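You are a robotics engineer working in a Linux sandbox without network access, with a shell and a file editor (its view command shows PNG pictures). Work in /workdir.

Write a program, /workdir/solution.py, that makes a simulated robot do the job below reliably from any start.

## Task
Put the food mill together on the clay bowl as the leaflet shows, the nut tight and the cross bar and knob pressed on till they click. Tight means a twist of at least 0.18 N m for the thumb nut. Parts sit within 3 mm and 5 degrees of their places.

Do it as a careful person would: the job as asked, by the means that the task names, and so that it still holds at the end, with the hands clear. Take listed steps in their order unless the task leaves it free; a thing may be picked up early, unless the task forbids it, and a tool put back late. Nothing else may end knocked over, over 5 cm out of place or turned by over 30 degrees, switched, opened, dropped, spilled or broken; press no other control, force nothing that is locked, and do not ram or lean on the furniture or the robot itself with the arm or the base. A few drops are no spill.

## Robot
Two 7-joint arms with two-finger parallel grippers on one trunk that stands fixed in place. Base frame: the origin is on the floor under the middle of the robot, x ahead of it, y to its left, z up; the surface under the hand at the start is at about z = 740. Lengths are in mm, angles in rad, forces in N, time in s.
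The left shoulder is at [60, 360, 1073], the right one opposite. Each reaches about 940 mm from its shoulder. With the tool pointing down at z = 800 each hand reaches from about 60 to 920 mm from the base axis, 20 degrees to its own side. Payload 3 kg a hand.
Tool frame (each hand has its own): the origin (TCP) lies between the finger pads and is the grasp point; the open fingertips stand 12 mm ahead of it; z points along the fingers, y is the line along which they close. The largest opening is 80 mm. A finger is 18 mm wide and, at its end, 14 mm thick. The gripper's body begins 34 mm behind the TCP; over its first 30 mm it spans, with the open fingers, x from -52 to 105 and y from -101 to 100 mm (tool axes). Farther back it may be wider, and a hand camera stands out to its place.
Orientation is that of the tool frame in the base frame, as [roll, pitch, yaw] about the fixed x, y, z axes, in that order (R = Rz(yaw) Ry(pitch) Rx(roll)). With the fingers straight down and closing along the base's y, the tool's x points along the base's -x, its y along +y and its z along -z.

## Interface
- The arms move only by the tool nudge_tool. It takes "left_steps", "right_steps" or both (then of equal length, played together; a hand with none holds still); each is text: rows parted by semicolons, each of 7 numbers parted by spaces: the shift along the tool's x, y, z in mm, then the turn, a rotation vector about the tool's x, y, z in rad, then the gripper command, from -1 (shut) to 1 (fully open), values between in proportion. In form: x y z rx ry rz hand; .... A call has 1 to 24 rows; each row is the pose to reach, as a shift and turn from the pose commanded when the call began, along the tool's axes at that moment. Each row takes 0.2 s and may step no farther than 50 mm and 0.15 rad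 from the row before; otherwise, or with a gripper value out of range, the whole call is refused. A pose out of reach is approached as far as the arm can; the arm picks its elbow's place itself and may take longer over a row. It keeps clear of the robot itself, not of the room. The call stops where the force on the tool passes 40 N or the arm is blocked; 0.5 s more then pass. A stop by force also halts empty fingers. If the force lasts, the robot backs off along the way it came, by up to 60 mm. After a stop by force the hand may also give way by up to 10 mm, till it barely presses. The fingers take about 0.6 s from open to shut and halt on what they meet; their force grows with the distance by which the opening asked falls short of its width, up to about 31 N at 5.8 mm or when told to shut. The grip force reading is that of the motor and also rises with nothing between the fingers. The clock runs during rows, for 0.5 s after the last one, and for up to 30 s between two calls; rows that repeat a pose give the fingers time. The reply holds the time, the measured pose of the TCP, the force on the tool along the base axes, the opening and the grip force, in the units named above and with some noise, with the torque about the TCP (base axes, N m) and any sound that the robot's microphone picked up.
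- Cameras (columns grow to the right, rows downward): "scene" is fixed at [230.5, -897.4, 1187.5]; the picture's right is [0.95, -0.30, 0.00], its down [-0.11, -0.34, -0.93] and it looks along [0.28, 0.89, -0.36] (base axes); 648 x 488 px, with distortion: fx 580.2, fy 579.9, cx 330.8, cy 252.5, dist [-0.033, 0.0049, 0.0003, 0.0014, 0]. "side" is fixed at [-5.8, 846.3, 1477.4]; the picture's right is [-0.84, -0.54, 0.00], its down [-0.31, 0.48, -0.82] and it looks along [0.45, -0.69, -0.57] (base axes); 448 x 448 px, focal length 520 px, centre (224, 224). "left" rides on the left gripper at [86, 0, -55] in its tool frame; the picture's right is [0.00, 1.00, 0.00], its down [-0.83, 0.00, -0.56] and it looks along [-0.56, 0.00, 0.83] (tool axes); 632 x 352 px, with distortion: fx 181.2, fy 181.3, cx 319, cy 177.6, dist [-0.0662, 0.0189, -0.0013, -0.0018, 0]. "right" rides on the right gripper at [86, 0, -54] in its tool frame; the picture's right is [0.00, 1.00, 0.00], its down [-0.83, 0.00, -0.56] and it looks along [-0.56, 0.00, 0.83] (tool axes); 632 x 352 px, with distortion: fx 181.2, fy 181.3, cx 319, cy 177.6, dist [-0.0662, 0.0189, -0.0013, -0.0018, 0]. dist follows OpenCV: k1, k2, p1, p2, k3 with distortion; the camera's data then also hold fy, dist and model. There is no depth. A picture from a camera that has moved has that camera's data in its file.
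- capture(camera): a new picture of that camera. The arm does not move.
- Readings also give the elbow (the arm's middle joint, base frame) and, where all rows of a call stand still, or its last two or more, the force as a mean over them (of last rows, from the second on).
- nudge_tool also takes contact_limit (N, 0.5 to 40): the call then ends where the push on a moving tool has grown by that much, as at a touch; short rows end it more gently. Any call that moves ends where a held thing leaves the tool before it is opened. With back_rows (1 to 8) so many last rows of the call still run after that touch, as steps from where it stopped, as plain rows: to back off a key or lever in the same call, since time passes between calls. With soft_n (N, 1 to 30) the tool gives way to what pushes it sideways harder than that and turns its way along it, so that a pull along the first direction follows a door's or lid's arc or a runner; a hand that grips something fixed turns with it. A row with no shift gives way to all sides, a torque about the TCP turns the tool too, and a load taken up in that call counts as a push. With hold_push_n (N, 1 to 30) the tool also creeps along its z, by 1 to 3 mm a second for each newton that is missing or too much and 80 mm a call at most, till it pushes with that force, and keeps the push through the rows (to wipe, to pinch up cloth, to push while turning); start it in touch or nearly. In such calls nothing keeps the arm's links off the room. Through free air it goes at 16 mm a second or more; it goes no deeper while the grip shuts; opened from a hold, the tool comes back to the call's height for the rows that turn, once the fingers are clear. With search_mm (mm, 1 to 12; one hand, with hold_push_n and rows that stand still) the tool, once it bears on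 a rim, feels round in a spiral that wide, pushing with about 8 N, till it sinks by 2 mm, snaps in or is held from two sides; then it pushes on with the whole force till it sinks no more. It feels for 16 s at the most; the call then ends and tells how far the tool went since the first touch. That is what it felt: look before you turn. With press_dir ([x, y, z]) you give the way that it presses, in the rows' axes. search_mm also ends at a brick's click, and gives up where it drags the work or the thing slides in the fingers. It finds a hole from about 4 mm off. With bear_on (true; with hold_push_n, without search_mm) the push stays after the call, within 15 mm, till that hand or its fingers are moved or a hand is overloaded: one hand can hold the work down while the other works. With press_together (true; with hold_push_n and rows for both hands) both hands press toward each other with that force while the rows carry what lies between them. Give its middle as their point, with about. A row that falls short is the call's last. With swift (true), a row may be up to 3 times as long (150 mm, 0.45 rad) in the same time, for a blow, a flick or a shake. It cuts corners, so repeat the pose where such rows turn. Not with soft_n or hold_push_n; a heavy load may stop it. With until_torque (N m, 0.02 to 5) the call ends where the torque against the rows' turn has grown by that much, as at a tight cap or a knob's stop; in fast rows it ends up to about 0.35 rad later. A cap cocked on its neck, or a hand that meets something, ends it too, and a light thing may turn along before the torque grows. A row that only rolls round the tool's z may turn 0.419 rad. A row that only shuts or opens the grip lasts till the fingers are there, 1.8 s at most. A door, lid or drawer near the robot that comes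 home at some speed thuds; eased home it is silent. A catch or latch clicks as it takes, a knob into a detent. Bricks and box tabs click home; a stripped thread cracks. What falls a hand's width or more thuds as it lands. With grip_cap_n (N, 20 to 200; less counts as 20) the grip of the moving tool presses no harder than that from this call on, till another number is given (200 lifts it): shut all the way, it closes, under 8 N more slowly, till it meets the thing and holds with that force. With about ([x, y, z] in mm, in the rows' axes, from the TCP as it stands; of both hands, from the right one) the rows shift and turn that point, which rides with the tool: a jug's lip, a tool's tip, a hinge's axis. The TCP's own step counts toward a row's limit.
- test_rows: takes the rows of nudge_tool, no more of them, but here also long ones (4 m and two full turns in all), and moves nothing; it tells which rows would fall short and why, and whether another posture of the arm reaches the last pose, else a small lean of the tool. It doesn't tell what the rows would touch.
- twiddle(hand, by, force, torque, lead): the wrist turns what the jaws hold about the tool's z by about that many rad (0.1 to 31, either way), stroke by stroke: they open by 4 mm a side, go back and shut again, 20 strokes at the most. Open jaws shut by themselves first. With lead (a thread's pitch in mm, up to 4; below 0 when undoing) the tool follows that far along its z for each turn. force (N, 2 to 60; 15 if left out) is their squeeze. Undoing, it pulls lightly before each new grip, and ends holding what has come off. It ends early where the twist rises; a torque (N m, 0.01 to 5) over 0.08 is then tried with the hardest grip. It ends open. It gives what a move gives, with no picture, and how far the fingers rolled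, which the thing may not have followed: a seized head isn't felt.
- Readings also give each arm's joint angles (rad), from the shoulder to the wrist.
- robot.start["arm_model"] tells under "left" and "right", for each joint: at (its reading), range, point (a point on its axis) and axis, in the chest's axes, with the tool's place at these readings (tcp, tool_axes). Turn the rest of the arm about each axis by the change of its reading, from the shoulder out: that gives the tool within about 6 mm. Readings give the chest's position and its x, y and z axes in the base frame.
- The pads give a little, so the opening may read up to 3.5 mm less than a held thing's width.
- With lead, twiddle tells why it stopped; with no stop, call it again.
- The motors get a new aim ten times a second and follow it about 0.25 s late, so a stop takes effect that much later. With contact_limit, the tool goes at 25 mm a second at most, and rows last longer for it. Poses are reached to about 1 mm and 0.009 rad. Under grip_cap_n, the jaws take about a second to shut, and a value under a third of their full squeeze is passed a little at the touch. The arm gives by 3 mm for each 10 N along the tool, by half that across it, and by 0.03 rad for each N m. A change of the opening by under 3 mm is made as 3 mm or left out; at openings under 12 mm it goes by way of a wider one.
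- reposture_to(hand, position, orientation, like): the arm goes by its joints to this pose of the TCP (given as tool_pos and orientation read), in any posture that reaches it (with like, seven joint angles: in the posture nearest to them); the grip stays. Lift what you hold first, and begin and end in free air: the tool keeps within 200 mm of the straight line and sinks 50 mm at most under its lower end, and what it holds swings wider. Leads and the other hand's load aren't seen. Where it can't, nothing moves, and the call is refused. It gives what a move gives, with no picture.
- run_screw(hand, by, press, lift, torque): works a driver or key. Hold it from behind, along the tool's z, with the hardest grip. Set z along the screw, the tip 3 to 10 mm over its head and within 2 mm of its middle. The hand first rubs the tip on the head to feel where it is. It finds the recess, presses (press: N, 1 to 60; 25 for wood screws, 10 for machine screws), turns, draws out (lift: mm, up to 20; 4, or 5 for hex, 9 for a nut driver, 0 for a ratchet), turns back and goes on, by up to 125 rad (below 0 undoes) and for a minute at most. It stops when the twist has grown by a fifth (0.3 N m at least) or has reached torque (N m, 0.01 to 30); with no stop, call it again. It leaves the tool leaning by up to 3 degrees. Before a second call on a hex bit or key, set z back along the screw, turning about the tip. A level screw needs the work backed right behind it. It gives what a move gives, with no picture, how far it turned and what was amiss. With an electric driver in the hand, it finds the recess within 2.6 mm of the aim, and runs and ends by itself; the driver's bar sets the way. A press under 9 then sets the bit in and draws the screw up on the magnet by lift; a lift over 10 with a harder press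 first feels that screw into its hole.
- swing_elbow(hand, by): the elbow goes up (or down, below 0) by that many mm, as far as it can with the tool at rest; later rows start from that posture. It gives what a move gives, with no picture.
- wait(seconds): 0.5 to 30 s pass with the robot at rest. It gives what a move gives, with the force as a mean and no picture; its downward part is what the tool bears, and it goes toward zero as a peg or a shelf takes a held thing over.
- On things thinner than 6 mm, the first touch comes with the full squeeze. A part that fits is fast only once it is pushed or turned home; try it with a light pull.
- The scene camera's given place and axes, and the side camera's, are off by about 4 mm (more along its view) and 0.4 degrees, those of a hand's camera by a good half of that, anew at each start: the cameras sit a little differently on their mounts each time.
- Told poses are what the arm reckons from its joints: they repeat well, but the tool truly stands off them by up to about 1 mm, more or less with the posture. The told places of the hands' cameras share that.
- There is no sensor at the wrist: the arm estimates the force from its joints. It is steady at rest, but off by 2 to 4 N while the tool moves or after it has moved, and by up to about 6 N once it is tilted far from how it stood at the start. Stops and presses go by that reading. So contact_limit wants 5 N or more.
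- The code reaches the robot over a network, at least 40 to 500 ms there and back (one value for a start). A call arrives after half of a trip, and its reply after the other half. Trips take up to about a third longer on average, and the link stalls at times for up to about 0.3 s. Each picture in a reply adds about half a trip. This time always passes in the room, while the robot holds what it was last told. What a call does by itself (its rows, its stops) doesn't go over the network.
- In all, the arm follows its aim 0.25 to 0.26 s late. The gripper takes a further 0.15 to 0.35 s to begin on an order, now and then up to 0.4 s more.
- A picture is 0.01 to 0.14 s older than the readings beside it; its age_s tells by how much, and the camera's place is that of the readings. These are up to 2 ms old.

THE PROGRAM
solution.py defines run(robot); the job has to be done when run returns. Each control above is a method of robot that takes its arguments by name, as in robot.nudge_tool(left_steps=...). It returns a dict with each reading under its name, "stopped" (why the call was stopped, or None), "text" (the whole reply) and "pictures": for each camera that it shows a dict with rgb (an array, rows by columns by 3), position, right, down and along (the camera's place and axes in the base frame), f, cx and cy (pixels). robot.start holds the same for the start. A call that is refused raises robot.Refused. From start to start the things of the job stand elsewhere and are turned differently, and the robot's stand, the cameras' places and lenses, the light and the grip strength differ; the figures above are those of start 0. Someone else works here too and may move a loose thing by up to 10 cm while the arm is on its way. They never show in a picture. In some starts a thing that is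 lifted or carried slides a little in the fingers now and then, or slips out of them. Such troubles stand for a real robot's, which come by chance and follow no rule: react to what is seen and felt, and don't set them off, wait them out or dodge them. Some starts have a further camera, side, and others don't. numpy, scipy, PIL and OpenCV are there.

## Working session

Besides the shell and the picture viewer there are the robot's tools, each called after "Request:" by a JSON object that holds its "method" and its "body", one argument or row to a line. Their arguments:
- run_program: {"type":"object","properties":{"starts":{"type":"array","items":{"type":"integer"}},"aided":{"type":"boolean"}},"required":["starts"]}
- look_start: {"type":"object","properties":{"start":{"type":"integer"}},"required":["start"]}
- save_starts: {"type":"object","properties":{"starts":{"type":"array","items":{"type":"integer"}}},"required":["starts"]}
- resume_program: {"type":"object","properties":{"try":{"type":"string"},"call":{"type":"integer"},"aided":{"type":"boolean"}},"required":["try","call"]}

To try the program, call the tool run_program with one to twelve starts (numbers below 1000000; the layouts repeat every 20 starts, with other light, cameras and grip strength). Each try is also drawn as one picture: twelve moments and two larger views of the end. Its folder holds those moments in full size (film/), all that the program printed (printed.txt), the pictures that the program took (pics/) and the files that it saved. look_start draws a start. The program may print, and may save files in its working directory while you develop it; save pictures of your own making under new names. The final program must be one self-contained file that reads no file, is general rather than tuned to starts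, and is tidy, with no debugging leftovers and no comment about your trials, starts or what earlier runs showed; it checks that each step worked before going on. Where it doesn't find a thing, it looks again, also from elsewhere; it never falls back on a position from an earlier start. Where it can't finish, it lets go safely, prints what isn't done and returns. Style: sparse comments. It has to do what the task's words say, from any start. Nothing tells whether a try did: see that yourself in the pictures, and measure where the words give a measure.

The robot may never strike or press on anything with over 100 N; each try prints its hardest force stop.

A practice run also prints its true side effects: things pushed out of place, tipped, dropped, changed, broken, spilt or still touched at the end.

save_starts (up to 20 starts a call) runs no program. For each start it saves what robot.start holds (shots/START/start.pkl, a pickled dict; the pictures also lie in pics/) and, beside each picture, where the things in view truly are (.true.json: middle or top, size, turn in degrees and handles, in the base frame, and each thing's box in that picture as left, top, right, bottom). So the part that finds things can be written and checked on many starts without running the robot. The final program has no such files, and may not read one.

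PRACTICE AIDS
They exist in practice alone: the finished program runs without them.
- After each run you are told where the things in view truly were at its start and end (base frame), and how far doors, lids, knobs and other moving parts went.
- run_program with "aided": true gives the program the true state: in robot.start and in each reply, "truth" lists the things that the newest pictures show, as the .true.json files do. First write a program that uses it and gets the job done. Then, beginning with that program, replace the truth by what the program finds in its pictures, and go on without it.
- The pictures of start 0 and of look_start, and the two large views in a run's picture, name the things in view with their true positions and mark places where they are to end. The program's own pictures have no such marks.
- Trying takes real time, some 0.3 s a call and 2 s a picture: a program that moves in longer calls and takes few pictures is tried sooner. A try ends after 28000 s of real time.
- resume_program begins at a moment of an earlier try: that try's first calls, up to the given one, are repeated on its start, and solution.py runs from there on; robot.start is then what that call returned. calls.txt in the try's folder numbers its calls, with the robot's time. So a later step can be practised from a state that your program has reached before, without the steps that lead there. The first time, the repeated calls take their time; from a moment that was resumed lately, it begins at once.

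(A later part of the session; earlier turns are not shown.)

```bash
cd /workdir && wc -l src/*.py dev/*.py && cat src/a_geom.py src/b_shape.py src/c_parts.py
```

```text
    95 src/a_geom.py
   122 src/b_shape.py
   145 src/c_parts.py
   273 src/d_vision.py
   192 src/e_arm.py
   134 src/f_plan.py
   168 src/g_scene.py
   591 src/h_job.py
    54 dev/arm1.py
    67 dev/base0.py
     9 dev/build.py
     8 dev/data.py
    75 dev/dims.py
    14 dev/e1.py
    28 dev/e10.py
    14 dev/e11.py
    23 dev/e12.py
    35 dev/e2.py
    30 dev/e3.py
    22 dev/e4.py
    22 dev/e5.py
    20 dev/e6.py
    10 dev/e7.py
    16 dev/e8.py
    29 dev/e9.py
    44 dev/hooks.py
    64 dev/lib.py
    16 dev/p1.py
    31 dev/p2.py
    39 dev/vis0.py
    18 dev/x1.py
  2408 total
"""Assembles the food mill on the clay bowl. Lengths in mm, angles in rad, forces in N."""
import collections
import contextlib
import copy
import functools
import itertools
import math
import operator

import cv2
import numpy as np
from scipy import ndimage
from scipy.spatial.transform import Rotation

UP = np.array([0.0, 0.0, 1.0])
TABLE = 740.0
first = operator.itemgetter(0)


# ---------------------------------------------------------------- geometry

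def vec(*values):
    return np.array(values, float)


def unit(v):
    return v / np.maximum(np.linalg.norm(v, axis=-1, keepdims=True), 1e-9)


def norm(v):
    return float(np.linalg.norm(v))


def wrap(angle, period=2 * math.pi):
    return (angle + period / 2) % period - period / 2


def heading(v):
    return math.atan2(v[1], v[0])


def level(angle):
    return vec(math.cos(angle), math.sin(angle), 0)


def turn(rotvec):
    return cv2.Rodrigues(np.asarray(rotvec, float))[0]


def rotvec(matrix):
    return Rotation.from_matrix(matrix).as_rotvec()


class Pose:
    def __init__(self, p=(0, 0, 0), R=np.eye(3)):
        self.p, self.R = np.array(p, float), np.array(R, float)

    def __matmul__(self, other):
        return Pose(self(other.p), self.R @ other.R)

    def __call__(self, points):
        return np.asarray(points, float) @ self.R.T + self.p

    @property
    def inv(self):
        return Pose(-self.R.T @ self.p, self.R.T)

    @property
    def yaw(self):
        return math.atan2(self.R[1, 0] - self.R[0, 1], self.R[0, 0] + self.R[1, 1])

    @property
    def tilt(self):
        return math.acos(np.clip(self.R[2, 2], -1, 1))

    def moved(self, shift=(0, 0, 0), spin=(0, 0, 0)):
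        return Pose(self.p + shift, turn(spin) @ self.R)

    def raised(self, dz):
        return self.moved(dz * UP)

    def at_height(self, z):
        return self.raised(z - self.p[2])

    def apart(self, other):
        return norm(self.p - other.p), norm(rotvec(self.R @ other.R.T))


def upright(p, yaw=0.0):
    return Pose(p, turn(yaw * UP))


def hand_pose(p, yaw, pitch=0.0, roll=0.0):
    """Fingers down, the camera looking along yaw; pitch swings the fingers on that way, roll to its left."""
    return Pose(p, turn(yaw * UP) @ turn([0, -pitch, 0]) @ turn([roll, 0, 0]) @ np.diag([-1.0, 1, -1]))


# ---------------------------------------------------------------- edge models

class Shape:
    """The edges of a part in its own frame: z up its axis, the origin in its underside."""

    def __init__(self):
        self.points, self.tangents, self.facing, self.averted = np.zeros((4, 0, 3))
        self.bands = np.zeros((0, 5))
        self.discs = np.zeros((0, 4))
        self.plates = []
        self.wells = []

    def curve(self, points, tangents, facing=0.0, averted=0.0):
        """An edge that shows where one face looks at the eye and the other away from it."""
        self.points = np.vstack([self.points, points])
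        self.tangents = np.vstack([self.tangents, unit(tangents)])
        self.facing = np.vstack([self.facing, facing * np.ones_like(points)])
        self.averted = np.vstack([self.averted, averted * np.ones_like(points)])
        return self

    def line(self, a, b, facing=(0, 0, 0), step=1.5):
        a, b = vec(*a), vec(*b)
        n = max(1, round((norm(b - a) - 1) / step))
        share = (np.arange(n)[:, None] + 1) / (n + 1)
        return self.curve(a + share * (b - a), np.tile(b - a, (n, 1)), vec(*facing))

    def ring(self, r, z, at=(0, 0), faces=(), span=(0, 2 * math.pi), rise=0.0):
        n = max(4, int(np.clip(4 * round(r), 20, 140) * (span[1] - span[0]) / 2 / math.pi))
        share = (np.arange(n) + 0.5) / n
        a = span[0] + share * (span[1] - span[0])
        radial = np.c_[np.cos(a), np.sin(a), np.zeros(n)]
        along = np.cross(UP, radial) * r * (span[1] - span[0]) + rise * UP
        normals = [out * radial + up * UP for out, up in faces]
        return self.curve(vec(*at, z) + r * radial + np.outer(share * rise, UP), along, *normals)

    def lathe(self, profile, at=(0, 0), solid=True, step=1.5):
        for (r0, z0), (r1, z1) in zip(profile, profile[1:]):
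            if z1 > z0:
                n = max(1, round((z1 - z0) / step))
                share = (np.arange(n) + 0.5) / n
                rows = np.c_[np.tile(at, (n, 1)), r0 + share * (r1 - r0), z0 + share * (z1 - z0)]
                self.bands = np.vstack([self.bands, np.c_[rows, np.full(n, (r1 - r0) / (z1 - z0))]])
                if solid:
                    self.discs = np.vstack([self.discs, rows, [*at, r1, z1]])
        return self

    def rounded(self, profile):
        """A turned body of which nothing but the outline shows."""
        faces = [(0, -1)] + [(z1 - z0, r0 - r1) for (r0, z0), (r1, z1) in zip(profile, profile[1:])] + [(0, 1)]
        for (r, z), below, above in zip(profile, faces, faces[1:]):
            if below[0] * above[1] > below[1] * above[0]:
                self.ring(r, z, faces=(below, above)).ring(r, z, faces=(above, below))
        return self.lathe(profile)

    def outline(self, corners, z, step=1.5):
        for a, b in zip(corners, corners[1:] + corners[:1]):
            self.line((*a, z), (*b, z), step=step)
        return self

    def plate(self, corners, z0, z1, step=1.5):
        """A convex plate; its corners run anticlockwise."""
        self.outline(corners, z1, step)
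        for a, b in zip(corners, corners[1:] + corners[:1]):
            self.line((*a, z0), (*b, z0), unit(vec(b[1] - a[1], a[0] - b[0], 0)), step)
        self.plates.append((np.array(corners, float), z1))
        return self

    def hides(self, points, eye):
        rays = eye - points
        rise = np.where(np.abs(rays[:, 2]) < 1e-3, 1e-3, rays[:, 2])

        def crossing(z):
            share = (z - points[:, 2, None]) / rise[:, None]
            between = (share * np.abs(rise[:, None]) > 0.4) & (share < 1)
            return points[:, None, :2] + share[..., None] * rays[:, None, :2], between

        xy, between = crossing(self.discs[:, 3])
        hidden = (between & (((xy - self.discs[:, :2]) ** 2).sum(2) < (self.discs[:, 2] - 0.25) ** 2)).any(1)
        for corners, z in self.plates:
            xy, between = crossing(z)
            side, off = unit(np.roll(corners, -1, 0) - corners), xy - corners
            hidden |= between[:, 0] & (side[:, 0] * off[..., 1] - side[:, 1] * off[..., 0] > -0.3).all(1)
        for r_in, r_out, z in self.wells:
            xy, between = crossing(z)
            inside = np.hypot(points[:, 0], points[:, 1]) < r_in
            reach = np.linalg.norm(xy[:, 0], axis=1)
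            hidden |= between[:, 0] & np.where(inside, reach > r_in - 1, reach < r_out + 1)
        return hidden

    def edges(self, eye):
        """Points and tangents of all edges as seen from the eye, and which of them show."""
        at, r, z, slope = self.bands[:, :2], *self.bands[:, 2:].T
        to_eye = eye[:2] - at
        cosine = (r + slope * (eye[2] - z)) / np.maximum(np.linalg.norm(to_eye, axis=1), 1e-6)
        points, tangents = [self.points], [self.tangents]
        shown = [(((eye - self.points) * self.facing).sum(1) >= 0) & (((eye - self.points) * self.averted).sum(1) <= 0)]
        for side in (-1, 1):
            a = np.arctan2(to_eye[:, 1], to_eye[:, 0]) + side * np.arccos(np.clip(cosine, -1, 1))
            points.append(np.c_[at[:, 0] + r * np.cos(a), at[:, 1] + r * np.sin(a), z])
            tangents.append(unit(np.cross(np.c_[np.cos(a), np.sin(a), -slope], eye - points[-1])))
            shown.append(np.abs(cosine) < 0.98)
        points = np.vstack(points)
        return points, np.vstack(tangents), np.hstack(shown) & ~self.hides(points, eye)


def box(x0, x1, y0, y1):
    return [(x0, y0), (x1, y0), (x1, y1), (x0, y1)]


def slab(x0, x1, y0, y1, z, step=5):
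    """Points on a level rectangle."""
    xs, ys = (np.linspace(a, b, math.ceil((b - a) / step) + 1) for a, b in ((x0, x1), (y0, y1)))
    return np.array(list(itertools.product(xs, ys, [z])))


def turned(profile, at=(0, 0), step=5):
    """Points on a turned surface."""
    line = np.vstack([np.linspace(a, b, math.ceil(math.dist(a, b) / step) + 1) for a, b in zip(profile, profile[1:])])
    return np.array([vec(*at, z) + r * level(a) for r, z in line
                     for a in np.linspace(0, 2 * math.pi, math.ceil(7 * r / step) + 2)[1:]])


# ---------------------------------------------------------------- the things

ROUND = 24
CRANK_PIN = 68.0
WALL_LEAN = 0.405


class Kind:
    """A thing's looks and bulk. Turns tells in how many yaws it is the same, fallen which way is down when it lies."""

    def __init__(self, name, colour, turns, shape, bulk, patch=None, heights=(0, 7), fallen=None,
                 slack=(5, 5, 2, 0.01, 0.01, 0.1), crisp=1.0):
        self.name, self.colour, self.turns, self.shape, self.bulk = name, colour, turns, shape, np.vstack(bulk)
        self.patch, self.slack, self.crisp = self.bulk if patch is None else patch, slack, crisp
        self.middle = (self.bulk.min(0) + self.bulk.max(0)) / 2
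        self.rests = [self.resting(-UP, z) for z in heights]
        self.falls = [self.resting(vec(*fallen), z) for z in heights] if fallen else []

    def resting(self, down, height):
        pose = Pose(R=turn(unit(np.cross(UP, down)) * math.acos(-down[2])))
        lowest = min(0, pose(self.bulk)[:, 2].min())
        return pose.moved(np.r_[-pose(self.middle)[:2], TABLE + height - lowest])

    @functools.cache
    def template(self, rest):
        """The edges as seen from above, spots of the thing's colour, and a halo round them."""
        patch = rest(self.patch)
        points, tangents, shown = self.shape.edges(rest.inv(patch.mean(0) + 3000 * UP))
        picked = np.flatnonzero(shown)[::max(1, shown.sum() // 45)]
        tops = {tuple(cell): point for point in patch[patch[:, 2].argsort()] for cell in [(point[:2] / 4).round()]}
        tops = np.array([tops[cell] for cell in sorted(tops)])
        corners = cv2.convexHull(np.float32(tops[:, :2]))[:, 0]
        outline = np.vstack([np.linspace(a, b, math.ceil(math.dist(a, b) / 2), endpoint=False)
                             for a, b in zip(corners, np.roll(corners, -1, 0))])
        outward = unit(np.roll(outline, 2, 0) - np.roll(outline, -2, 0)) @ [[0, 1], [-1, 0]]
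        halo = (outline + 7 * outward)[::max(1, len(outline) // 16)]
        nearest = np.linalg.norm(halo[:, None] - tops[:, :2], axis=2).argmin(1)
        spots = np.vstack([np.random.default_rng(0).permutation(some)[:14] for some in (tops, patch)])
        spots -= 2 * unit(spots - patch.mean(0))
        return rest(points[picked]), tangents[picked] @ rest.R.T, spots, np.c_[halo, tops[nearest, 2]]

    def yaws(self, rest):
        if self.turns == ROUND and rest.tilt < 0.1:
            return [0.0]
        span = 2 * math.pi / (self.turns if rest.tilt < 0.1 else 1)
        return np.linspace(0, span, math.ceil(span * np.linalg.norm(self.bulk, axis=1).max() / 7), endpoint=False)


def bowl_kind():
    shape = Shape().ring(95.1, 79.5).ring(89.1, 79.5)
    return Kind("bowl", "clay", ROUND, shape, [turned([(50, 0), (80, 35), (95, 70), (95, 81), (89, 81)])],
                turned([(0, 8), (45, 8), (75, 38), (92, 80)]), heights=(0,))


def hopper_kind():
    shape = Shape().ring(82.4, 69.4).ring(48, 2.7)
    shape.wells.append((82.4, 86.5, 69.4))
    handle = slab(-11, 11, -190, -99, 66)
    bulk = [turned([(48, 2), (56, 2), (82.4, 64), (86.5, 69.4), (82.4, 69.4)]), handle + 8 * UP, handle - 12 * UP,
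            slab(-5, 5, -99, -86, 69)]
    for k in (-1, 1):
        shape.ring(86.5, 69.4, span=(k * 0.16, k * (math.pi - 0.16))[::k])
        shape.line((k * 103.3, -11.4, 69.4), (k * 103.3, 11.4, 69.4)).lathe([(3.5, 70), (3.5, 79)], (k * 95, 0))
        shape.line((k * 10.5, -108, 66), (k * 10.5, -180, 66), step=4)
        for y in (-11.4, 11.4):
            shape.line((k * 87, y, 69.4), (k * 103.3, y, 69.4))
        bulk += [slab(-8, 8, -11.4, 11.4, 69.4) + (k * 95, 0, 0), turned([(3.5, 72), (3.5, 81)], (k * 95, 0))]
    bulk += [upright((0, 0, 0), math.radians(a))(slab(68, 105, -7, 7, z)) for a in (-30, 90, 210) for z in (18, 32)]
    return Kind("hopper", "green", 1, shape, bulk, handle, heights=(0,))


def sieve_kind():
    shape = Shape().ring(54, 2.4).lathe([(6, 3), (6, 18)]).ring(6, 18.5).ring(3.9, 21)
    return Kind("sieve", "steel", ROUND, shape, [turned([(54, 0), (54, 2.4), (6, 2.4), (6, 21), (0, 21)])])


def paddle_kind():
    shape = Shape().lathe([(12.7, 12), (12.7, 26)]).ring(12.7, 27).lathe([(6, 26), (6, 74)]).ring(6, 74)
    shape.outline(box(-4.15, 4.15, -4.15, 4.15), 81.3).lathe([(3, 81), (3, 91)]).ring(1.9, 92)
    bulk = [turned([(12.7, 0), (12.7, 27), (6, 27), (6, 80), (3, 81), (3, 92)], step=4)]
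    for start in (0, math.pi):
        shape.ring(50, 2.1, span=(start, start + 2), rise=16.8)
        for a, z in ((start, 2.1), (start + 2, 18.9)):
            shape.line(15 * level(a) + z * UP, 49 * level(a) + z * UP)
        bulk += [[r * level(start + a) + (2.1 + 8.4 * a) * UP for r in range(15, 51, 5) for a in np.linspace(0, 2, r // 2)]]
    return Kind("paddle", "steel", 2, shape, bulk, fallen=(-0.824, 0.37, 0.429))


def spring_kind():
    shape = Shape().lathe([(9.5, 1), (9.5, 34)]).ring(9.5, 33.5).ring(9.5, 1)
    return Kind("spring", "coil", ROUND, shape, [turned([(9.7, 0), (9.7, 35), (7.5, 35)], step=3)], fallen=(0, -1, 0),
                slack=(0.4, 0.4, 0.1, 0.003, 0.003, 0.01), crisp=0.1)


def bar_kind():
    shape = Shape().plate(box(-103.4, 103.4, -12, 12), 0, 8, step=3)
    shape.ring(4.25, 8, (95, 0)).ring(4.25, 8, (-95, 0)).ring(6.8, 8)
    return Kind("bar", "green", 2, shape, [slab(-104, 104, -12, 12, z, 4) for z in (0, 8)], heights=(0, 15))


def crank_kind():
    pin = (CRANK_PIN, 0)
    shape = Shape().outline(box(-4.8, 4.8, -4.8, 4.8), 7.5).lathe([(4, 8), (4, 24)], pin).ring(4, 24.5, pin)
    shape.ring(2.5, 26, pin).line((-11, -5, 7.5), (-11, 5, 7.5)).line((78, -3, 7.5), (78, 3, 7.5))
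    for k in (-1, 1):
        shape.line((-5, k * 10.6, 7.5), (73, k * 7.9, 7.5)).line((-5, k * 10.6, 0), (73, k * 7.9, 0), (0, k, 0))
    shape.plates.append((np.array([(-10, -10.5), (77, -7.6), (77, 7.6), (-10, 10.5)]), 7.5))
    bulk = [slab(-11, 78, -9, 9, z, 4) for z in (0, 7.5)] + [turned([(4, 10), (4, 26)], pin, step=3)]
    return Kind("crank", "steel", 1, shape, bulk, heights=(0, 7, 15), slack=(5, 5, 4, 0.1, 0.1, 0.1))


def nut_kind():
    shape = Shape().ring(12.7, 15).ring(3.25, 15).lathe([(12.7, 0), (12.7, 15)]).ring(12.7, 0)
    return Kind("nut", "brass", ROUND, shape, [turned([(12.7, 0), (12.7, 15), (4, 15)], step=3)], fallen=(0, -1, 0))


def knob_kind():
    profile = [(11.7, 0), (11.8, 18.1), (15.6, 24), (15.6, 32.8), (14.6, 35), (12.8, 37.1)]
    return Kind("knob", "green", ROUND, Shape().rounded(profile), [turned(profile + [(0, 38)], step=3)],
                fallen=(0, -0.987, -0.16))


def board_kind():
    shape = Shape().outline(box(-135, 135, -75, 75), 7, step=8)
    top = slab(-135, 135, -75, 75, 7)
    bulk = [top, turned([(6, 7), (6, 17), (0, 17)], (100, -41))]
    for x in (-85, -35, 40):
        shape.line((x - 4, -66, 15), (x - 4, 66, 15), step=8).line((x + 4, -66, 15), (x + 4, 66, 15), step=8)
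        bulk.append(slab(x - 4, x + 4, -71, 71, 15))
    return Kind("board", "wood", 1, shape, bulk, top, heights=(0,))


def leaflet_kind():
    lean = Pose((0, -96.5, 3), turn([1.05, 0, 0]))
    shape = Shape().line((-210, -96.5, 3), (210, -96.5, 3), step=10)
    for x in (-210, 210):
        shape.line(lean((x, 0, 0)), lean((x, 130, 0)), step=10)
    bulk = [lean(slab(-211, 211, 0, 303, 0, 8)), slab(-211, 211, -96, 96, 4, 12)]
    return Kind("leaflet", "steel", 1, shape, bulk, lean(slab(-210, 210, 0, 40, 0)), heights=(0,))


BOWL, HOPPER, SIEVE, PADDLE, SPRING = bowl_kind(), hopper_kind(), sieve_kind(), paddle_kind(), spring_kind()
BAR, CRANK, NUT, KNOB, BOARD, LEAFLET = bar_kind(), crank_kind(), nut_kind(), knob_kind(), board_kind(), leaflet_kind()
```

```bash
cd /workdir && cat src/d_vision.py src/e_arm.py
```

```text
# ---------------------------------------------------------------- pictures

MOUNT = Pose([85.65, 0, -54.55], Rotation.from_euler("xyz", [-34.22, 0, 90], degrees=True).as_matrix())
TINTS = {"table": (0, 0), "steel": (0.31, -0.02), "green": (0.09, 0.36), "brass": (1.05, 0.22),
         "wood": (0.85, 0.07), "clay": (1.3, -0.12)}
COLOURS = [*TINTS, "coil"]


def chroma(rgb):
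    red, green, blue = np.moveaxis(np.log(cv2.GaussianBlur(rgb.astype(np.float32), (0, 0), 0.7) + 6), 2, 0)
    return np.dstack([red - blue, green - (red + blue) / 2])


def camera_pose(picture):
    axes = np.array([picture["right"], picture["down"], picture["along"]]).T
    return Pose(picture["position"], Rotation.from_matrix(axes).as_matrix())


def sample(image, uv, how=cv2.INTER_LINEAR):
    return cv2.remap(image, np.asarray(uv, np.float32), None, how)


class View:
    """One picture of a hand camera."""

    def __init__(self, picture, tool, mount, gap, table_tint):
        self.rgb, self.tool, self.mount, self.gap = picture["rgb"].astype(np.float32), tool, mount, gap
        self.pose = tool @ mount
        self.focal = vec(picture["f"], picture.get("fy", picture["f"]))
        self.centre = vec(picture["cx"], picture["cy"])
        self.dist = picture.get("dist", np.zeros(5))
        smooth = cv2.GaussianBlur(self.rgb, (0, 0), 0.7)
        self.slopes = cv2.Scharr(smooth, -1, 1, 0) / 32, cv2.Scharr(smooth, -1, 0, 1) / 32
        tint = chroma(self.rgb) - table_tint
        misfit = np.dstack([((tint - t) ** 2 * (1, 6)).sum(2) for t in TINTS.values()]).astype(np.float32)
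        likeness = np.exp((misfit.min(2, keepdims=True) - misfit) / 0.04)
        shares = likeness / likeness.sum(2, keepdims=True)
        sparkle = np.sqrt(np.abs(cv2.cornerMinEigenVal(np.log(smooth.mean(2) + 20), 3, 3)))
        self.colours = np.dstack([shares, np.clip(sparkle / 0.04 - 0.4, 0, 1) * (0.3 + 0.7 * shares[..., 1])])
        self.clear = self.past_the_hand()

    def past_the_hand(self):
        clear = np.ones(self.rgb.shape[:2], np.uint8)
        clear[:3] = clear[:, :3] = clear[:, -3:] = 0
        clear[round(self.pixels(self.mount.inv([20, 0, -33]))[1]):] = 0
        for side in (-1, 1):
            for joint in (((0, 15, 12), (0, 17, -7)), ((7, 17, -7), (13, 27, -22)), ((11, 27, -22), (11, 27, -40))):
                corners = [(x, side * (self.gap / 2 + y), z) for x in (-10, 10) for *ys, z in joint for y in ys]
                cv2.fillConvexPoly(clear, cv2.convexHull(np.int32(self.pixels(self.mount.inv(corners)).round())), 0)
        return cv2.erode(clear, np.ones((3, 3))).astype(np.float32)

    def from_tool(self, tool):
        """The same picture in a frame in which the tool has this pose."""
        view = copy.copy(self)
        view.pose = tool @ self.mount
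        return view

    def without(self, points):
        """The same picture, blind within the points' outline."""
        view = copy.copy(self)
        hull = cv2.convexHull(np.int32(self.project(points).clip(-500, 1500).round()))
        view.clear = cv2.polylines(cv2.fillConvexPoly(self.clear.copy(), hull, 0), [hull], True, 0, 7)
        return view

    def pixels(self, points):
        depth = np.maximum(points[..., 2], 1)
        x, y = np.clip(points[..., 0] / depth, -3, 3), np.clip(points[..., 1] / depth, -3, 3)
        k1, k2, p1, p2 = self.dist[:4]
        r2 = x * x + y * y
        swell = 1 + k1 * r2 + k2 * r2 * r2
        bent = x * swell + 2 * p1 * x * y + p2 * (r2 + 2 * x * x), y * swell + p1 * (r2 + 2 * y * y) + 2 * p2 * x * y
        return self.centre + self.focal * np.stack(bent, -1)

    def project(self, points):
        return self.pixels(self.pose.inv(points))

    def sees(self, points):
        return sample(self.clear, self.project(points)[None])[0] > 0.9

    def contrast(self, colour, points):
        """The share of the colour within the points' outline, less its share just outside."""
        uv = self.project(points)
        hull = cv2.convexHull(np.int32((16 * uv.clip(-500, 1500)).round()))
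        zones = np.zeros(self.clear.shape, np.uint8)
        for zone, width in ((2, round(8 + 1200 / max(norm(points[0] - self.pose.p), 60))), (0, 3)):
            cv2.polylines(zones, [hull], True, zone, width, shift=4)
        zones = cv2.fillConvexPoly(zones, hull, 1, shift=4) * self.clear
        share = self.colours[..., COLOURS.index(colour)]
        inside, outside = share[zones == 1], share[zones == 2]
        return inside.mean() - outside.mean() if min(len(inside), len(outside)) > 20 else 0.0

    def find_edges(self, uv, normals, reach):
        """For each pixel, the way along its normal to the best edge nearby, and that edge's strength."""
        steps = np.arange(-reach - 0.5, reach + 0.51, 0.5)
        gx, gy = (sample(g, uv[:, None] + steps[:, None] * normals[:, None], cv2.INTER_CUBIC) for g in self.slopes)
        nx, ny = normals.T[:, :, None, None]
        across = np.linalg.norm(gx * nx + gy * ny, axis=2)
        clean = np.maximum(across - 1.5 * np.linalg.norm(gx * ny - gy * nx, axis=2), 0)
        peak = (across[:, 1:-1] >= across[:, :-2]) & (across[:, 1:-1] > across[:, 2:])
        merit = peak * np.sqrt(clean[:, 1:-1]) * np.exp(-(steps[1:-1] / reach) ** 2)
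        row, best = np.arange(len(uv)), merit.argmax(1) + 1
        before, at, after = (across[row, best + k] for k in (-1, 0, 1))
        offset = steps[best] + np.clip(0.25 * (before - after) / np.minimum(before - 2 * at + after, -1e-6), -1, 1)
        return offset, np.clip((clean[row, best] - 1.5) / 5, 0, 1) * (merit.max(1) > 0)


def calibrate(views):
    """The camera's true place on the hand, from where the dark pads of the open fingers show."""
    edges = (((8.2, 49.9, -4.2), (8.2, 49.8, 9.1), (0, 1, 0)), ((7, 48.9, -5.15), (-8.3, 48.9, -5.15), (0, 1, 0)),
             ((-9.3, 43, -5.15), (-9.3, 48, -5.15), (-1, 0, 0)), ((8.2, 42, 10.15), (8.2, 48.5, 10.15), (0, 0, 1)))
    outside, inside = (np.vstack([(np.linspace(a, b, 8) + k * vec(*out)) * (1, side, 1)
                                  for a, b, out in edges for side in (-1, 1)]) for k in (0.5, -0.5))
    grey = cv2.GaussianBlur(np.mean([view.rgb.mean(2) for view in views], 0), (0, 0), 0.6)
    shift = np.zeros(3)
    for step in (1, 0.2, 0.05):
        shifts = shift + step * np.mgrid[-8:9, -8:9, -8:9].reshape(3, -1).T
        light, dark = (sample(grey, views[0].pixels(MOUNT.inv(points - shifts[:, None])), cv2.INTER_CUBIC)
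                       for points in (outside, inside))
        shift = shifts[np.sqrt(np.maximum(light - dark, 0)).sum(1).argmax()]
    return MOUNT.moved(shift)


def matches(shape, pose, view, others, reach):
    """Pairs the shape's edges with the picture's: offsets, strengths and their change with the pose."""
    points, tangents, shown = shape.edges(pose.inv(view.pose.p))
    points, tangents = pose(points[shown]), tangents[shown] @ pose.R.T
    shown = view.sees(points) if len(points) else np.zeros(0, bool)
    for other, where in others:
        shown &= ~other.hides(where.inv(points), where.inv(view.pose.p))
    if shown.sum() < 4:
        return np.zeros(0), np.zeros(0), np.zeros((0, 6))
    points, tangents = points[shown], tangents[shown]
    uv = view.project(points)
    slope = np.stack([view.project(points + 0.01 * axis) - uv for axis in np.eye(3)], -1) / 0.01
    along = unit(np.einsum("nij,nj->ni", slope, tangents))
    normals = np.c_[along[:, 1], -along[:, 0]]
    change = np.einsum("ni,nij->nj", normals, slope)
    return *view.find_edges(uv, normals, reach), np.c_[change, np.cross(points - pose.p, change)]


def fit(shape, guess, views, slack, others=(), reaches=(6, 6, 4, 3, 2, 2, 1.5)):
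    """Moves the shape onto the pictures' edges, held to the guess by the slack in x, y, z and the three turns.

    Returns its support, the share of the shape's edges that the pictures bear out, and the pose.
    """
    pose, hold = guess, np.diag(1 / np.maximum(slack, 1e-4) ** 2)
    for reach in reaches:
        offset, strength, change = map(np.concatenate, zip(*(matches(shape, pose, v, others, reach) for v in views)))
        if len(offset) < 12:
            return 0.0, guess
        away = np.r_[pose.p - guess.p, rotvec(pose.R @ guess.R.T)]
        step = np.zeros(6)
        for _ in range(3):
            weight = 0.7 * strength / (1 + ((offset - change @ step) / (reach / 4)) ** 2)
            step = np.linalg.solve(change.T @ (change * weight[:, None]) + hold,
                                   change.T @ (offset * weight) - hold @ away)
        pose = pose.moved(step[:3], step[3:])
    return float(np.mean(np.sqrt(strength) * np.exp(-((offset - change @ step) / 0.8) ** 2))), pose


class Chart:
    """What several views show of a patch of the table, in level layers."""

    CELL, RIM = 2.0, 130

    def __init__(self, views, low, high):
        self.views, self.low, self.layers = views, vec(*low), {}
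        self.size = tuple(8 * np.ceil((vec(*high) - self.low) / self.CELL / 8).astype(int))

    def places(self, cells):
        return self.low + self.CELL * np.asarray(cells, float)

    def layer(self, z):
        """The share of each colour, then the strength of edges as cosine and sine of twice their direction."""
        z = 4 * round(z / 4)
        if z not in self.layers:
            coarse = self.places(np.moveaxis(np.mgrid[:self.size[0]:8, :self.size[1]:8], 0, 2) + 3.5)
            points = np.dstack([coarse, np.full(coarse.shape[:2], z)])
            total, weights = 0, 1e-3
            for view in self.views:
                ray = view.pose.p - points
                nearness = (ray[..., 2] / np.linalg.norm(ray, axis=2)) ** 4
                grid = cv2.resize(np.dstack([view.project(points), nearness]).astype(np.float32), self.size[::-1])
                uv = np.ascontiguousarray(grid[..., :2])
                weight = (grid[..., 2] * sample(view.clear, uv))[..., None]
                gx, gy = (cv2.Sobel(sample(view.rgb, uv), -1, *d, scale=1 / 8) for d in ((0, 1), (1, 0)))
                xx, yy, xy = (cv2.transform(g, np.ones((1, 3))) for g in (gx * gx, gy * gy, gx * gy))
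                edges = np.dstack([yy - xx, -2 * xy]) / (xx + yy + 40)[..., None]
                total = total + weight * np.dstack([sample(view.colours, uv), edges])
                weights = weights + weight
            self.layers[z] = np.moveaxis(cv2.GaussianBlur(total / weights, (0, 0), 0.6), 2, 0).astype(np.float16)
        return self.layers[z]

    def cover(self, points, margin):
        """The cells that lie within the margin of the points' outline."""
        cells = np.int32(((points[:, :2] - self.low) / self.CELL).round())[:, ::-1]
        hull = cv2.convexHull(np.ascontiguousarray(cells))
        mask = cv2.fillConvexPoly(np.zeros(self.size, np.uint8), hull, 1)
        return cv2.polylines(mask, [hull], True, 1, max(1, round(2 * margin / self.CELL))) > 0

    def search(self, kind, rest, allowed, count=3):
        """The likeliest poses of a thing that lies as in the rest pose, turned and shifted on the level."""
        rows, columns = np.nonzero(allowed)
        if not len(rows):
            return []
        corner, size = np.array([rows.min(), columns.min()]), (np.ptp(rows) + 1, np.ptp(columns) + 1)
        padded = functools.cache(lambda z, channel: np.pad(self.layer(z)[channel].astype(np.float32), self.RIM))
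        colour = COLOURS.index(kind.colour)
        points, tangents, spots, halo = kind.template(rest)
        best, best_yaw = np.full(size, -1, np.float32), np.zeros(size, np.float32)
        for yaw in kind.yaws(rest):
            spin = upright((0, 0, 0), yaw)
            twice = 2 * (np.arctan2(tangents[:, 1], tangents[:, 0]) + yaw)
            terms = ((points, -2, kind.crisp * np.cos(twice)), (points, -1, kind.crisp * np.sin(twice)),
                     (spots, colour, np.full(len(spots), 0.6)), (halo, colour, np.full(len(halo), -0.6)))
            score = np.zeros(size, np.float32)
            for where, channel, weights in terms:
                cells = (self.RIM + corner + spin(where)[:, :2] / self.CELL).round().astype(int)
                for (i, j), z, weight in zip(cells, where[:, 2], weights / len(where)):
                    cv2.scaleAdd(padded(4 * round(z / 4), channel)[i:i + size[0], j:j + size[1]], weight, score, score)
            best_yaw[score > best] = yaw
            best = np.maximum(best, score)
        best[~allowed[corner[0]:, corner[1]:][:size[0], :size[1]]] = -1
        peaks = np.argwhere((best == ndimage.maximum_filter(best, 9)) & (best > 0.1))
        peaks = sorted(map(tuple, peaks), key=lambda cell: -best[cell])[:count]
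        return [(float(best[c]), upright((*self.places(corner + c), 0), best_yaw[c]) @ rest) for c in peaks]

    def table_top(self):
        labels, count = ndimage.label(self.layer(TABLE)[0] > 0.7)
        largest = labels == 1 + np.argmax(np.bincount(labels.ravel(), minlength=2)[1:])
        return self.cover(self.places(np.argwhere(largest)), 1) if count else largest


def judge(kind, guess, views, slack, others=(), reaches=(6, 6, 4, 3, 2, 2, 1.5)):
    """Fits the thing, and rates the result by its edges and by its colour against that of its surroundings."""
    support, pose = fit(kind.shape, guess, views, slack, others, reaches)
    contrast = np.mean([view.contrast(kind.colour, pose(kind.patch)) for view in views])
    return kind.crisp * support + (1.5 - kind.crisp) * contrast, pose


def nearest_views(views, point, count=5):
    return sorted((v for v in views if v.sees(point[None])[0]), key=lambda v: norm(v.pose.p - point))[:count] or views


def find(kind, chart, allowed, board=None, last=None):
    """The best rated pose of the thing in the allowed cells. A leaning or fallen pose has to fit clearly better."""
    on_board = beside_board = allowed
    if board is not None and len(kind.rests) > 1:
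        on_board = allowed & chart.cover(board(BOARD.patch), 4)
        beside_board = allowed & ~chart.cover(board(BOARD.patch * 0.95), 1)

    def likely(rests):
        found = [guess for rest, cells in zip(rests, (beside_board, on_board, on_board))
                 for guess in chart.search(kind, rest, cells, 2)]
        return [guess for _, guess in sorted(found, key=first, reverse=True)]

    def best(guesses, slack):
        rated = [judge(kind, guess, nearest_views(chart.views, guess(kind.middle)), slack) for guess in guesses]
        return max(rated, key=first, default=(0.0, None))

    usual = likely(kind.rests)
    if kind in (BOARD, CRANK):
        usual += [guess @ upright(2 * kind.middle * (1, 1, 0), math.pi) for guess in usual]
    usual += [last] * (last is not None)
    found = best(usual, kind.slack)
    if found[0] < 0.85 and kind not in (BOWL, BOARD, LEAFLET):
        guesses = usual + likely(kind.falls)
        odd = best(guesses, kind.slack if kind is SPRING else (5, 5, 5, 0.15, 0.15, 0.1))
        if odd[0] > found[0] + 0.06:
            return odd
    return found


# ---------------------------------------------------------------- arms

DOWN = np.diag([-1.0, 1, -1])
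SHUT, WIDE = 0.0, 80.0
UPPER_ARM, FOREARM = 326.6, 392.8


class Trouble(Exception):
    """A step went wrong."""


class Slip(Trouble):
    """The held thing has left the fingers."""


class OutOfReach(Trouble):
    """The arm went as far as it could."""


def straight(start, end, pace):
    way, angle = start.apart(end)
    count = max(1, math.ceil(max(way / pace, angle / 0.11)))
    spin = rotvec(end.R @ start.R.T)
    return [start.moved((end.p - start.p) * k / count, spin * k / count) for k in range(1, count + 1)]


def backed(tool, way):
    return tool.moved(-way * tool.R[:, 2])


class Arm:
    def __init__(self, robot, name, readings):
        self.robot, self.name, self.readings = robot, name, readings
        self.side = 1 if name == "left" else -1
        self.shoulder = readings["chest position"] + vec(60, 360 * self.side, 0)
        self.rest = hand_pose((360, 540 * self.side, 1075), 0, -0.17)
        self.aim, self.opening, self.heard = self.pose, WIDE, ""
        self.load = self.lost = self.grip = self.held = None
        self.mount, self.bias, self.tint = MOUNT, np.zeros(3), np.zeros(2)

    def reading(self, name):
        return np.array(self.readings[f"{self.name}_{name}"], float)

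    @property
    def pose(self):
        return Pose(self.reading("tool_pos"), Rotation.from_euler("xyz", self.reading("orientation")).as_matrix())

    @property
    def gap(self):
        return float(self.reading("finger_gap"))

    @property
    def parked(self):
        return self.pose.apart(self.rest)[0] < 20

    def shot(self):
        picture = self.robot.capture(camera=self.name)["pictures"][self.name]
        return picture, self.pose, self.gap

    def view(self, picture, _, gap):
        return View(picture, (camera_pose(picture) @ MOUNT.inv).moved(-self.bias), self.mount, gap, self.tint)

    def look(self):
        return self.view(*self.shot())

    def calibrate(self, shots):
        self.bias = np.median([(camera_pose(picture) @ MOUNT.inv).p - tool.p for picture, tool, _ in shots], 0)
        tints = np.vstack([chroma(picture["rgb"])[:222:3, ::3].reshape(-1, 2) for picture, _, _ in shots])
        self.tint = np.median(tints[tints[:, 0] < np.percentile(tints[:, 0], 15) + 0.05], 0)
        self.mount = calibrate([self.view(*shot) for shot in shots])

    def skeleton(self, tool):
        """The elbow and the wrist for this pose, and by roughly how many mm it lies within the arm's reach."""
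        along = tool.R[:, 2]
        out = level(heading(tool.p - 207 * along - self.shoulder))
        ahead = unit(np.cross(along, np.cross(UP, out)))
        wrist = tool.p - 207 * along - 88 * ahead
        span = norm(wrist - self.shoulder)
        fold = math.acos(np.clip((span ** 2 + FOREARM ** 2 - UPPER_ARM ** 2) / (2 * span * FOREARM), -1, 1))
        dip = fold - math.asin((wrist - self.shoulder)[2] / span)
        elbow = wrist - FOREARM * (math.cos(dip) * out - math.sin(dip) * UP)
        bend = math.atan2(-along[2], along @ out) - dip + 0.21
        roll = math.atan2(tool.R[:, 0] @ np.cross(along, ahead), -tool.R[:, 0] @ ahead)
        ease = min(UPPER_ARM + FOREARM - 8 - span, span - 250, 150 * (bend + 0.3), 150 * (2.6 - bend),
                   150 * (2.75 - abs(wrap(roll + 0.785 * self.side))))
        return elbow, wrist, ease

    def polar(self, tool):
        out, yaw, middle = tool.p - self.shoulder, Pose(R=tool.R @ DOWN).yaw, -0.785 * self.side
        lean = rotvec(turn(-yaw * UP) @ tool.R @ DOWN)
        return vec(norm(out[:2]), heading(out), out[2], middle + wrap(yaw - heading(out) - middle), *lean)

    def swing(self, start, end, pace=40.0):
        """Poses on a way round the shoulder that keeps the wrist within its range."""
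        a, b = self.polar(start), self.polar(end)
        count = max(1, math.ceil(start.apart(end)[0] / pace))
        while True:
            poses = [Pose(self.shoulder + v[0] * level(v[1]) + v[2] * UP, turn((v[1] + v[3]) * UP) @ turn(v[4:]) @ DOWN)
                     for v in np.linspace(a, b, count + 1)]
            excess = max(max(way / pace, angle * 330 / pace) for way, angle in map(Pose.apart, poses, poses[1:]))
            if excess <= 1:
                return poses[1:]
            count = math.ceil(count * excess)

    def rows(self, poses):
        rows, last = [], np.zeros(3)
        for step in (self.aim.inv @ pose for pose in poses):
            spin = rotvec(step.R)
            last = min(spin, spin - 2 * math.pi * unit(spin), key=lambda s: norm(s - last))
            rows.append(" ".join(f"{v:.4f}" for v in (*step.p, *last, self.opening / 40 - 1)))
        return {f"{self.name}_steps": "; ".join(rows)}

    def reaches(self, *stations):
        poses = [pose for a, b in zip((self.aim, *stations), stations) for pose in self.swing(a, b, 260)]
        try:
            return "short" not in self.robot.test_rows(**self.rows(poses))["text"]
        except self.robot.Refused:
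            return False

    def nudge(self, poses, **options):
        try:
            reply = self.robot.nudge_tool(**self.rows(poses), **options)
        except self.robot.Refused as refusal:
            raise Trouble(f"a move was refused: {refusal}") from None
        self.readings.update(reply)
        self.heard += " ".join(line for line in reply["text"].splitlines() if "heard" in line)
        line, self.aim = unit(poses[-1].p - poses[0].p), poses[-1]
        if "row's line" in reply["text"]:
            self.aim = self.aim.moved(line * (line @ (self.pose.p - self.aim.p)))
        elif reply["stopped"] or "now the measured" in reply["text"]:
            self.aim = self.pose
        log_call(self, poses, options, reply)  # dev
        if self.load and ("left the tool" in reply["text"] or self.gap < max(self.grip.width - 5, 1)):
            self.load, self.lost = None, self.load
            raise Slip(f"the {self.lost.kind.name} slipped out of the fingers")
        return reply["stopped"]

    def follow(self, poses, **options):
        """Plays the poses, and tells whether a limit given in the options ended the move."""
        count = math.ceil(len(poses) / 24)
        for k in range(count):
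            batch = poses[len(poses) * k // count:len(poses) * (k + 1) // count]
            stopped = self.nudge(batch, **options)
            if stopped and options:
                return True
            if stopped:
                raise Trouble(f"the {self.name} arm was stopped on its way")
            way, angle = self.pose.apart(batch[-1])
            if not options and (way > 6 or angle > 0.035):
                self.aim = self.pose
                raise OutOfReach(f"the {self.name} arm did not reach its aim")
        return False

    def move(self, goal, pace=30.0, **options):
        return self.follow(straight(self.aim, goal, pace), **options)

    def feel(self, goal, way, pace, limit):
        """Goes onto the goal along that direction unless it meets something. Tells how far short it ends."""
        start = goal.moved(way * (way @ (self.aim.p - goal.p)))
        self.follow(straight(start, goal, pace), contact_limit=limit)
        return float(way @ (goal.p - self.pose.p))

    def trust(self, share):
        """Corrects the aim by the readings; only in free air."""
        self.aim = self.aim.moved(share * (self.pose.p - self.aim.p), share * rotvec(self.pose.R @ self.aim.R.T))

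    def settle(self, goal, pace=30.0):
        """The arm leaves out very small steps, so each correction comes by way of a larger one."""
        for _ in range(3):
            self.follow(straight(self.aim, goal.moved(3 * UP, 0.024 * UP), pace) + [goal])
            miss, angle = self.pose.p - goal.p, self.pose.apart(goal)[1]
            self.trust(0.75)
            if norm(miss * (1, 1, 0.4)) < 0.5 and angle < 0.004:
                break

    def jaws(self, opening, **options):
        self.opening = opening
        if opening != SHUT:
            self.load = None
        self.nudge([self.aim] * 2, **options)

    def roll(self, angle, **options):
        count = math.ceil(abs(angle) / 0.4)
        return self.nudge([self.aim @ upright((0, 0, 0), angle * (k + 1) / count) for k in range(count)], **options)

    def roll_to(self, goal):
        """Goes to a pose that lies close by but for a roll."""
        angle = (self.aim.inv @ goal).yaw
        count = math.ceil(abs(angle) / 0.4 + 1e-6)
        self.follow([goal @ upright((0, 0, 0), angle * (k / count - 1)) for k in range(count + 1)])
```

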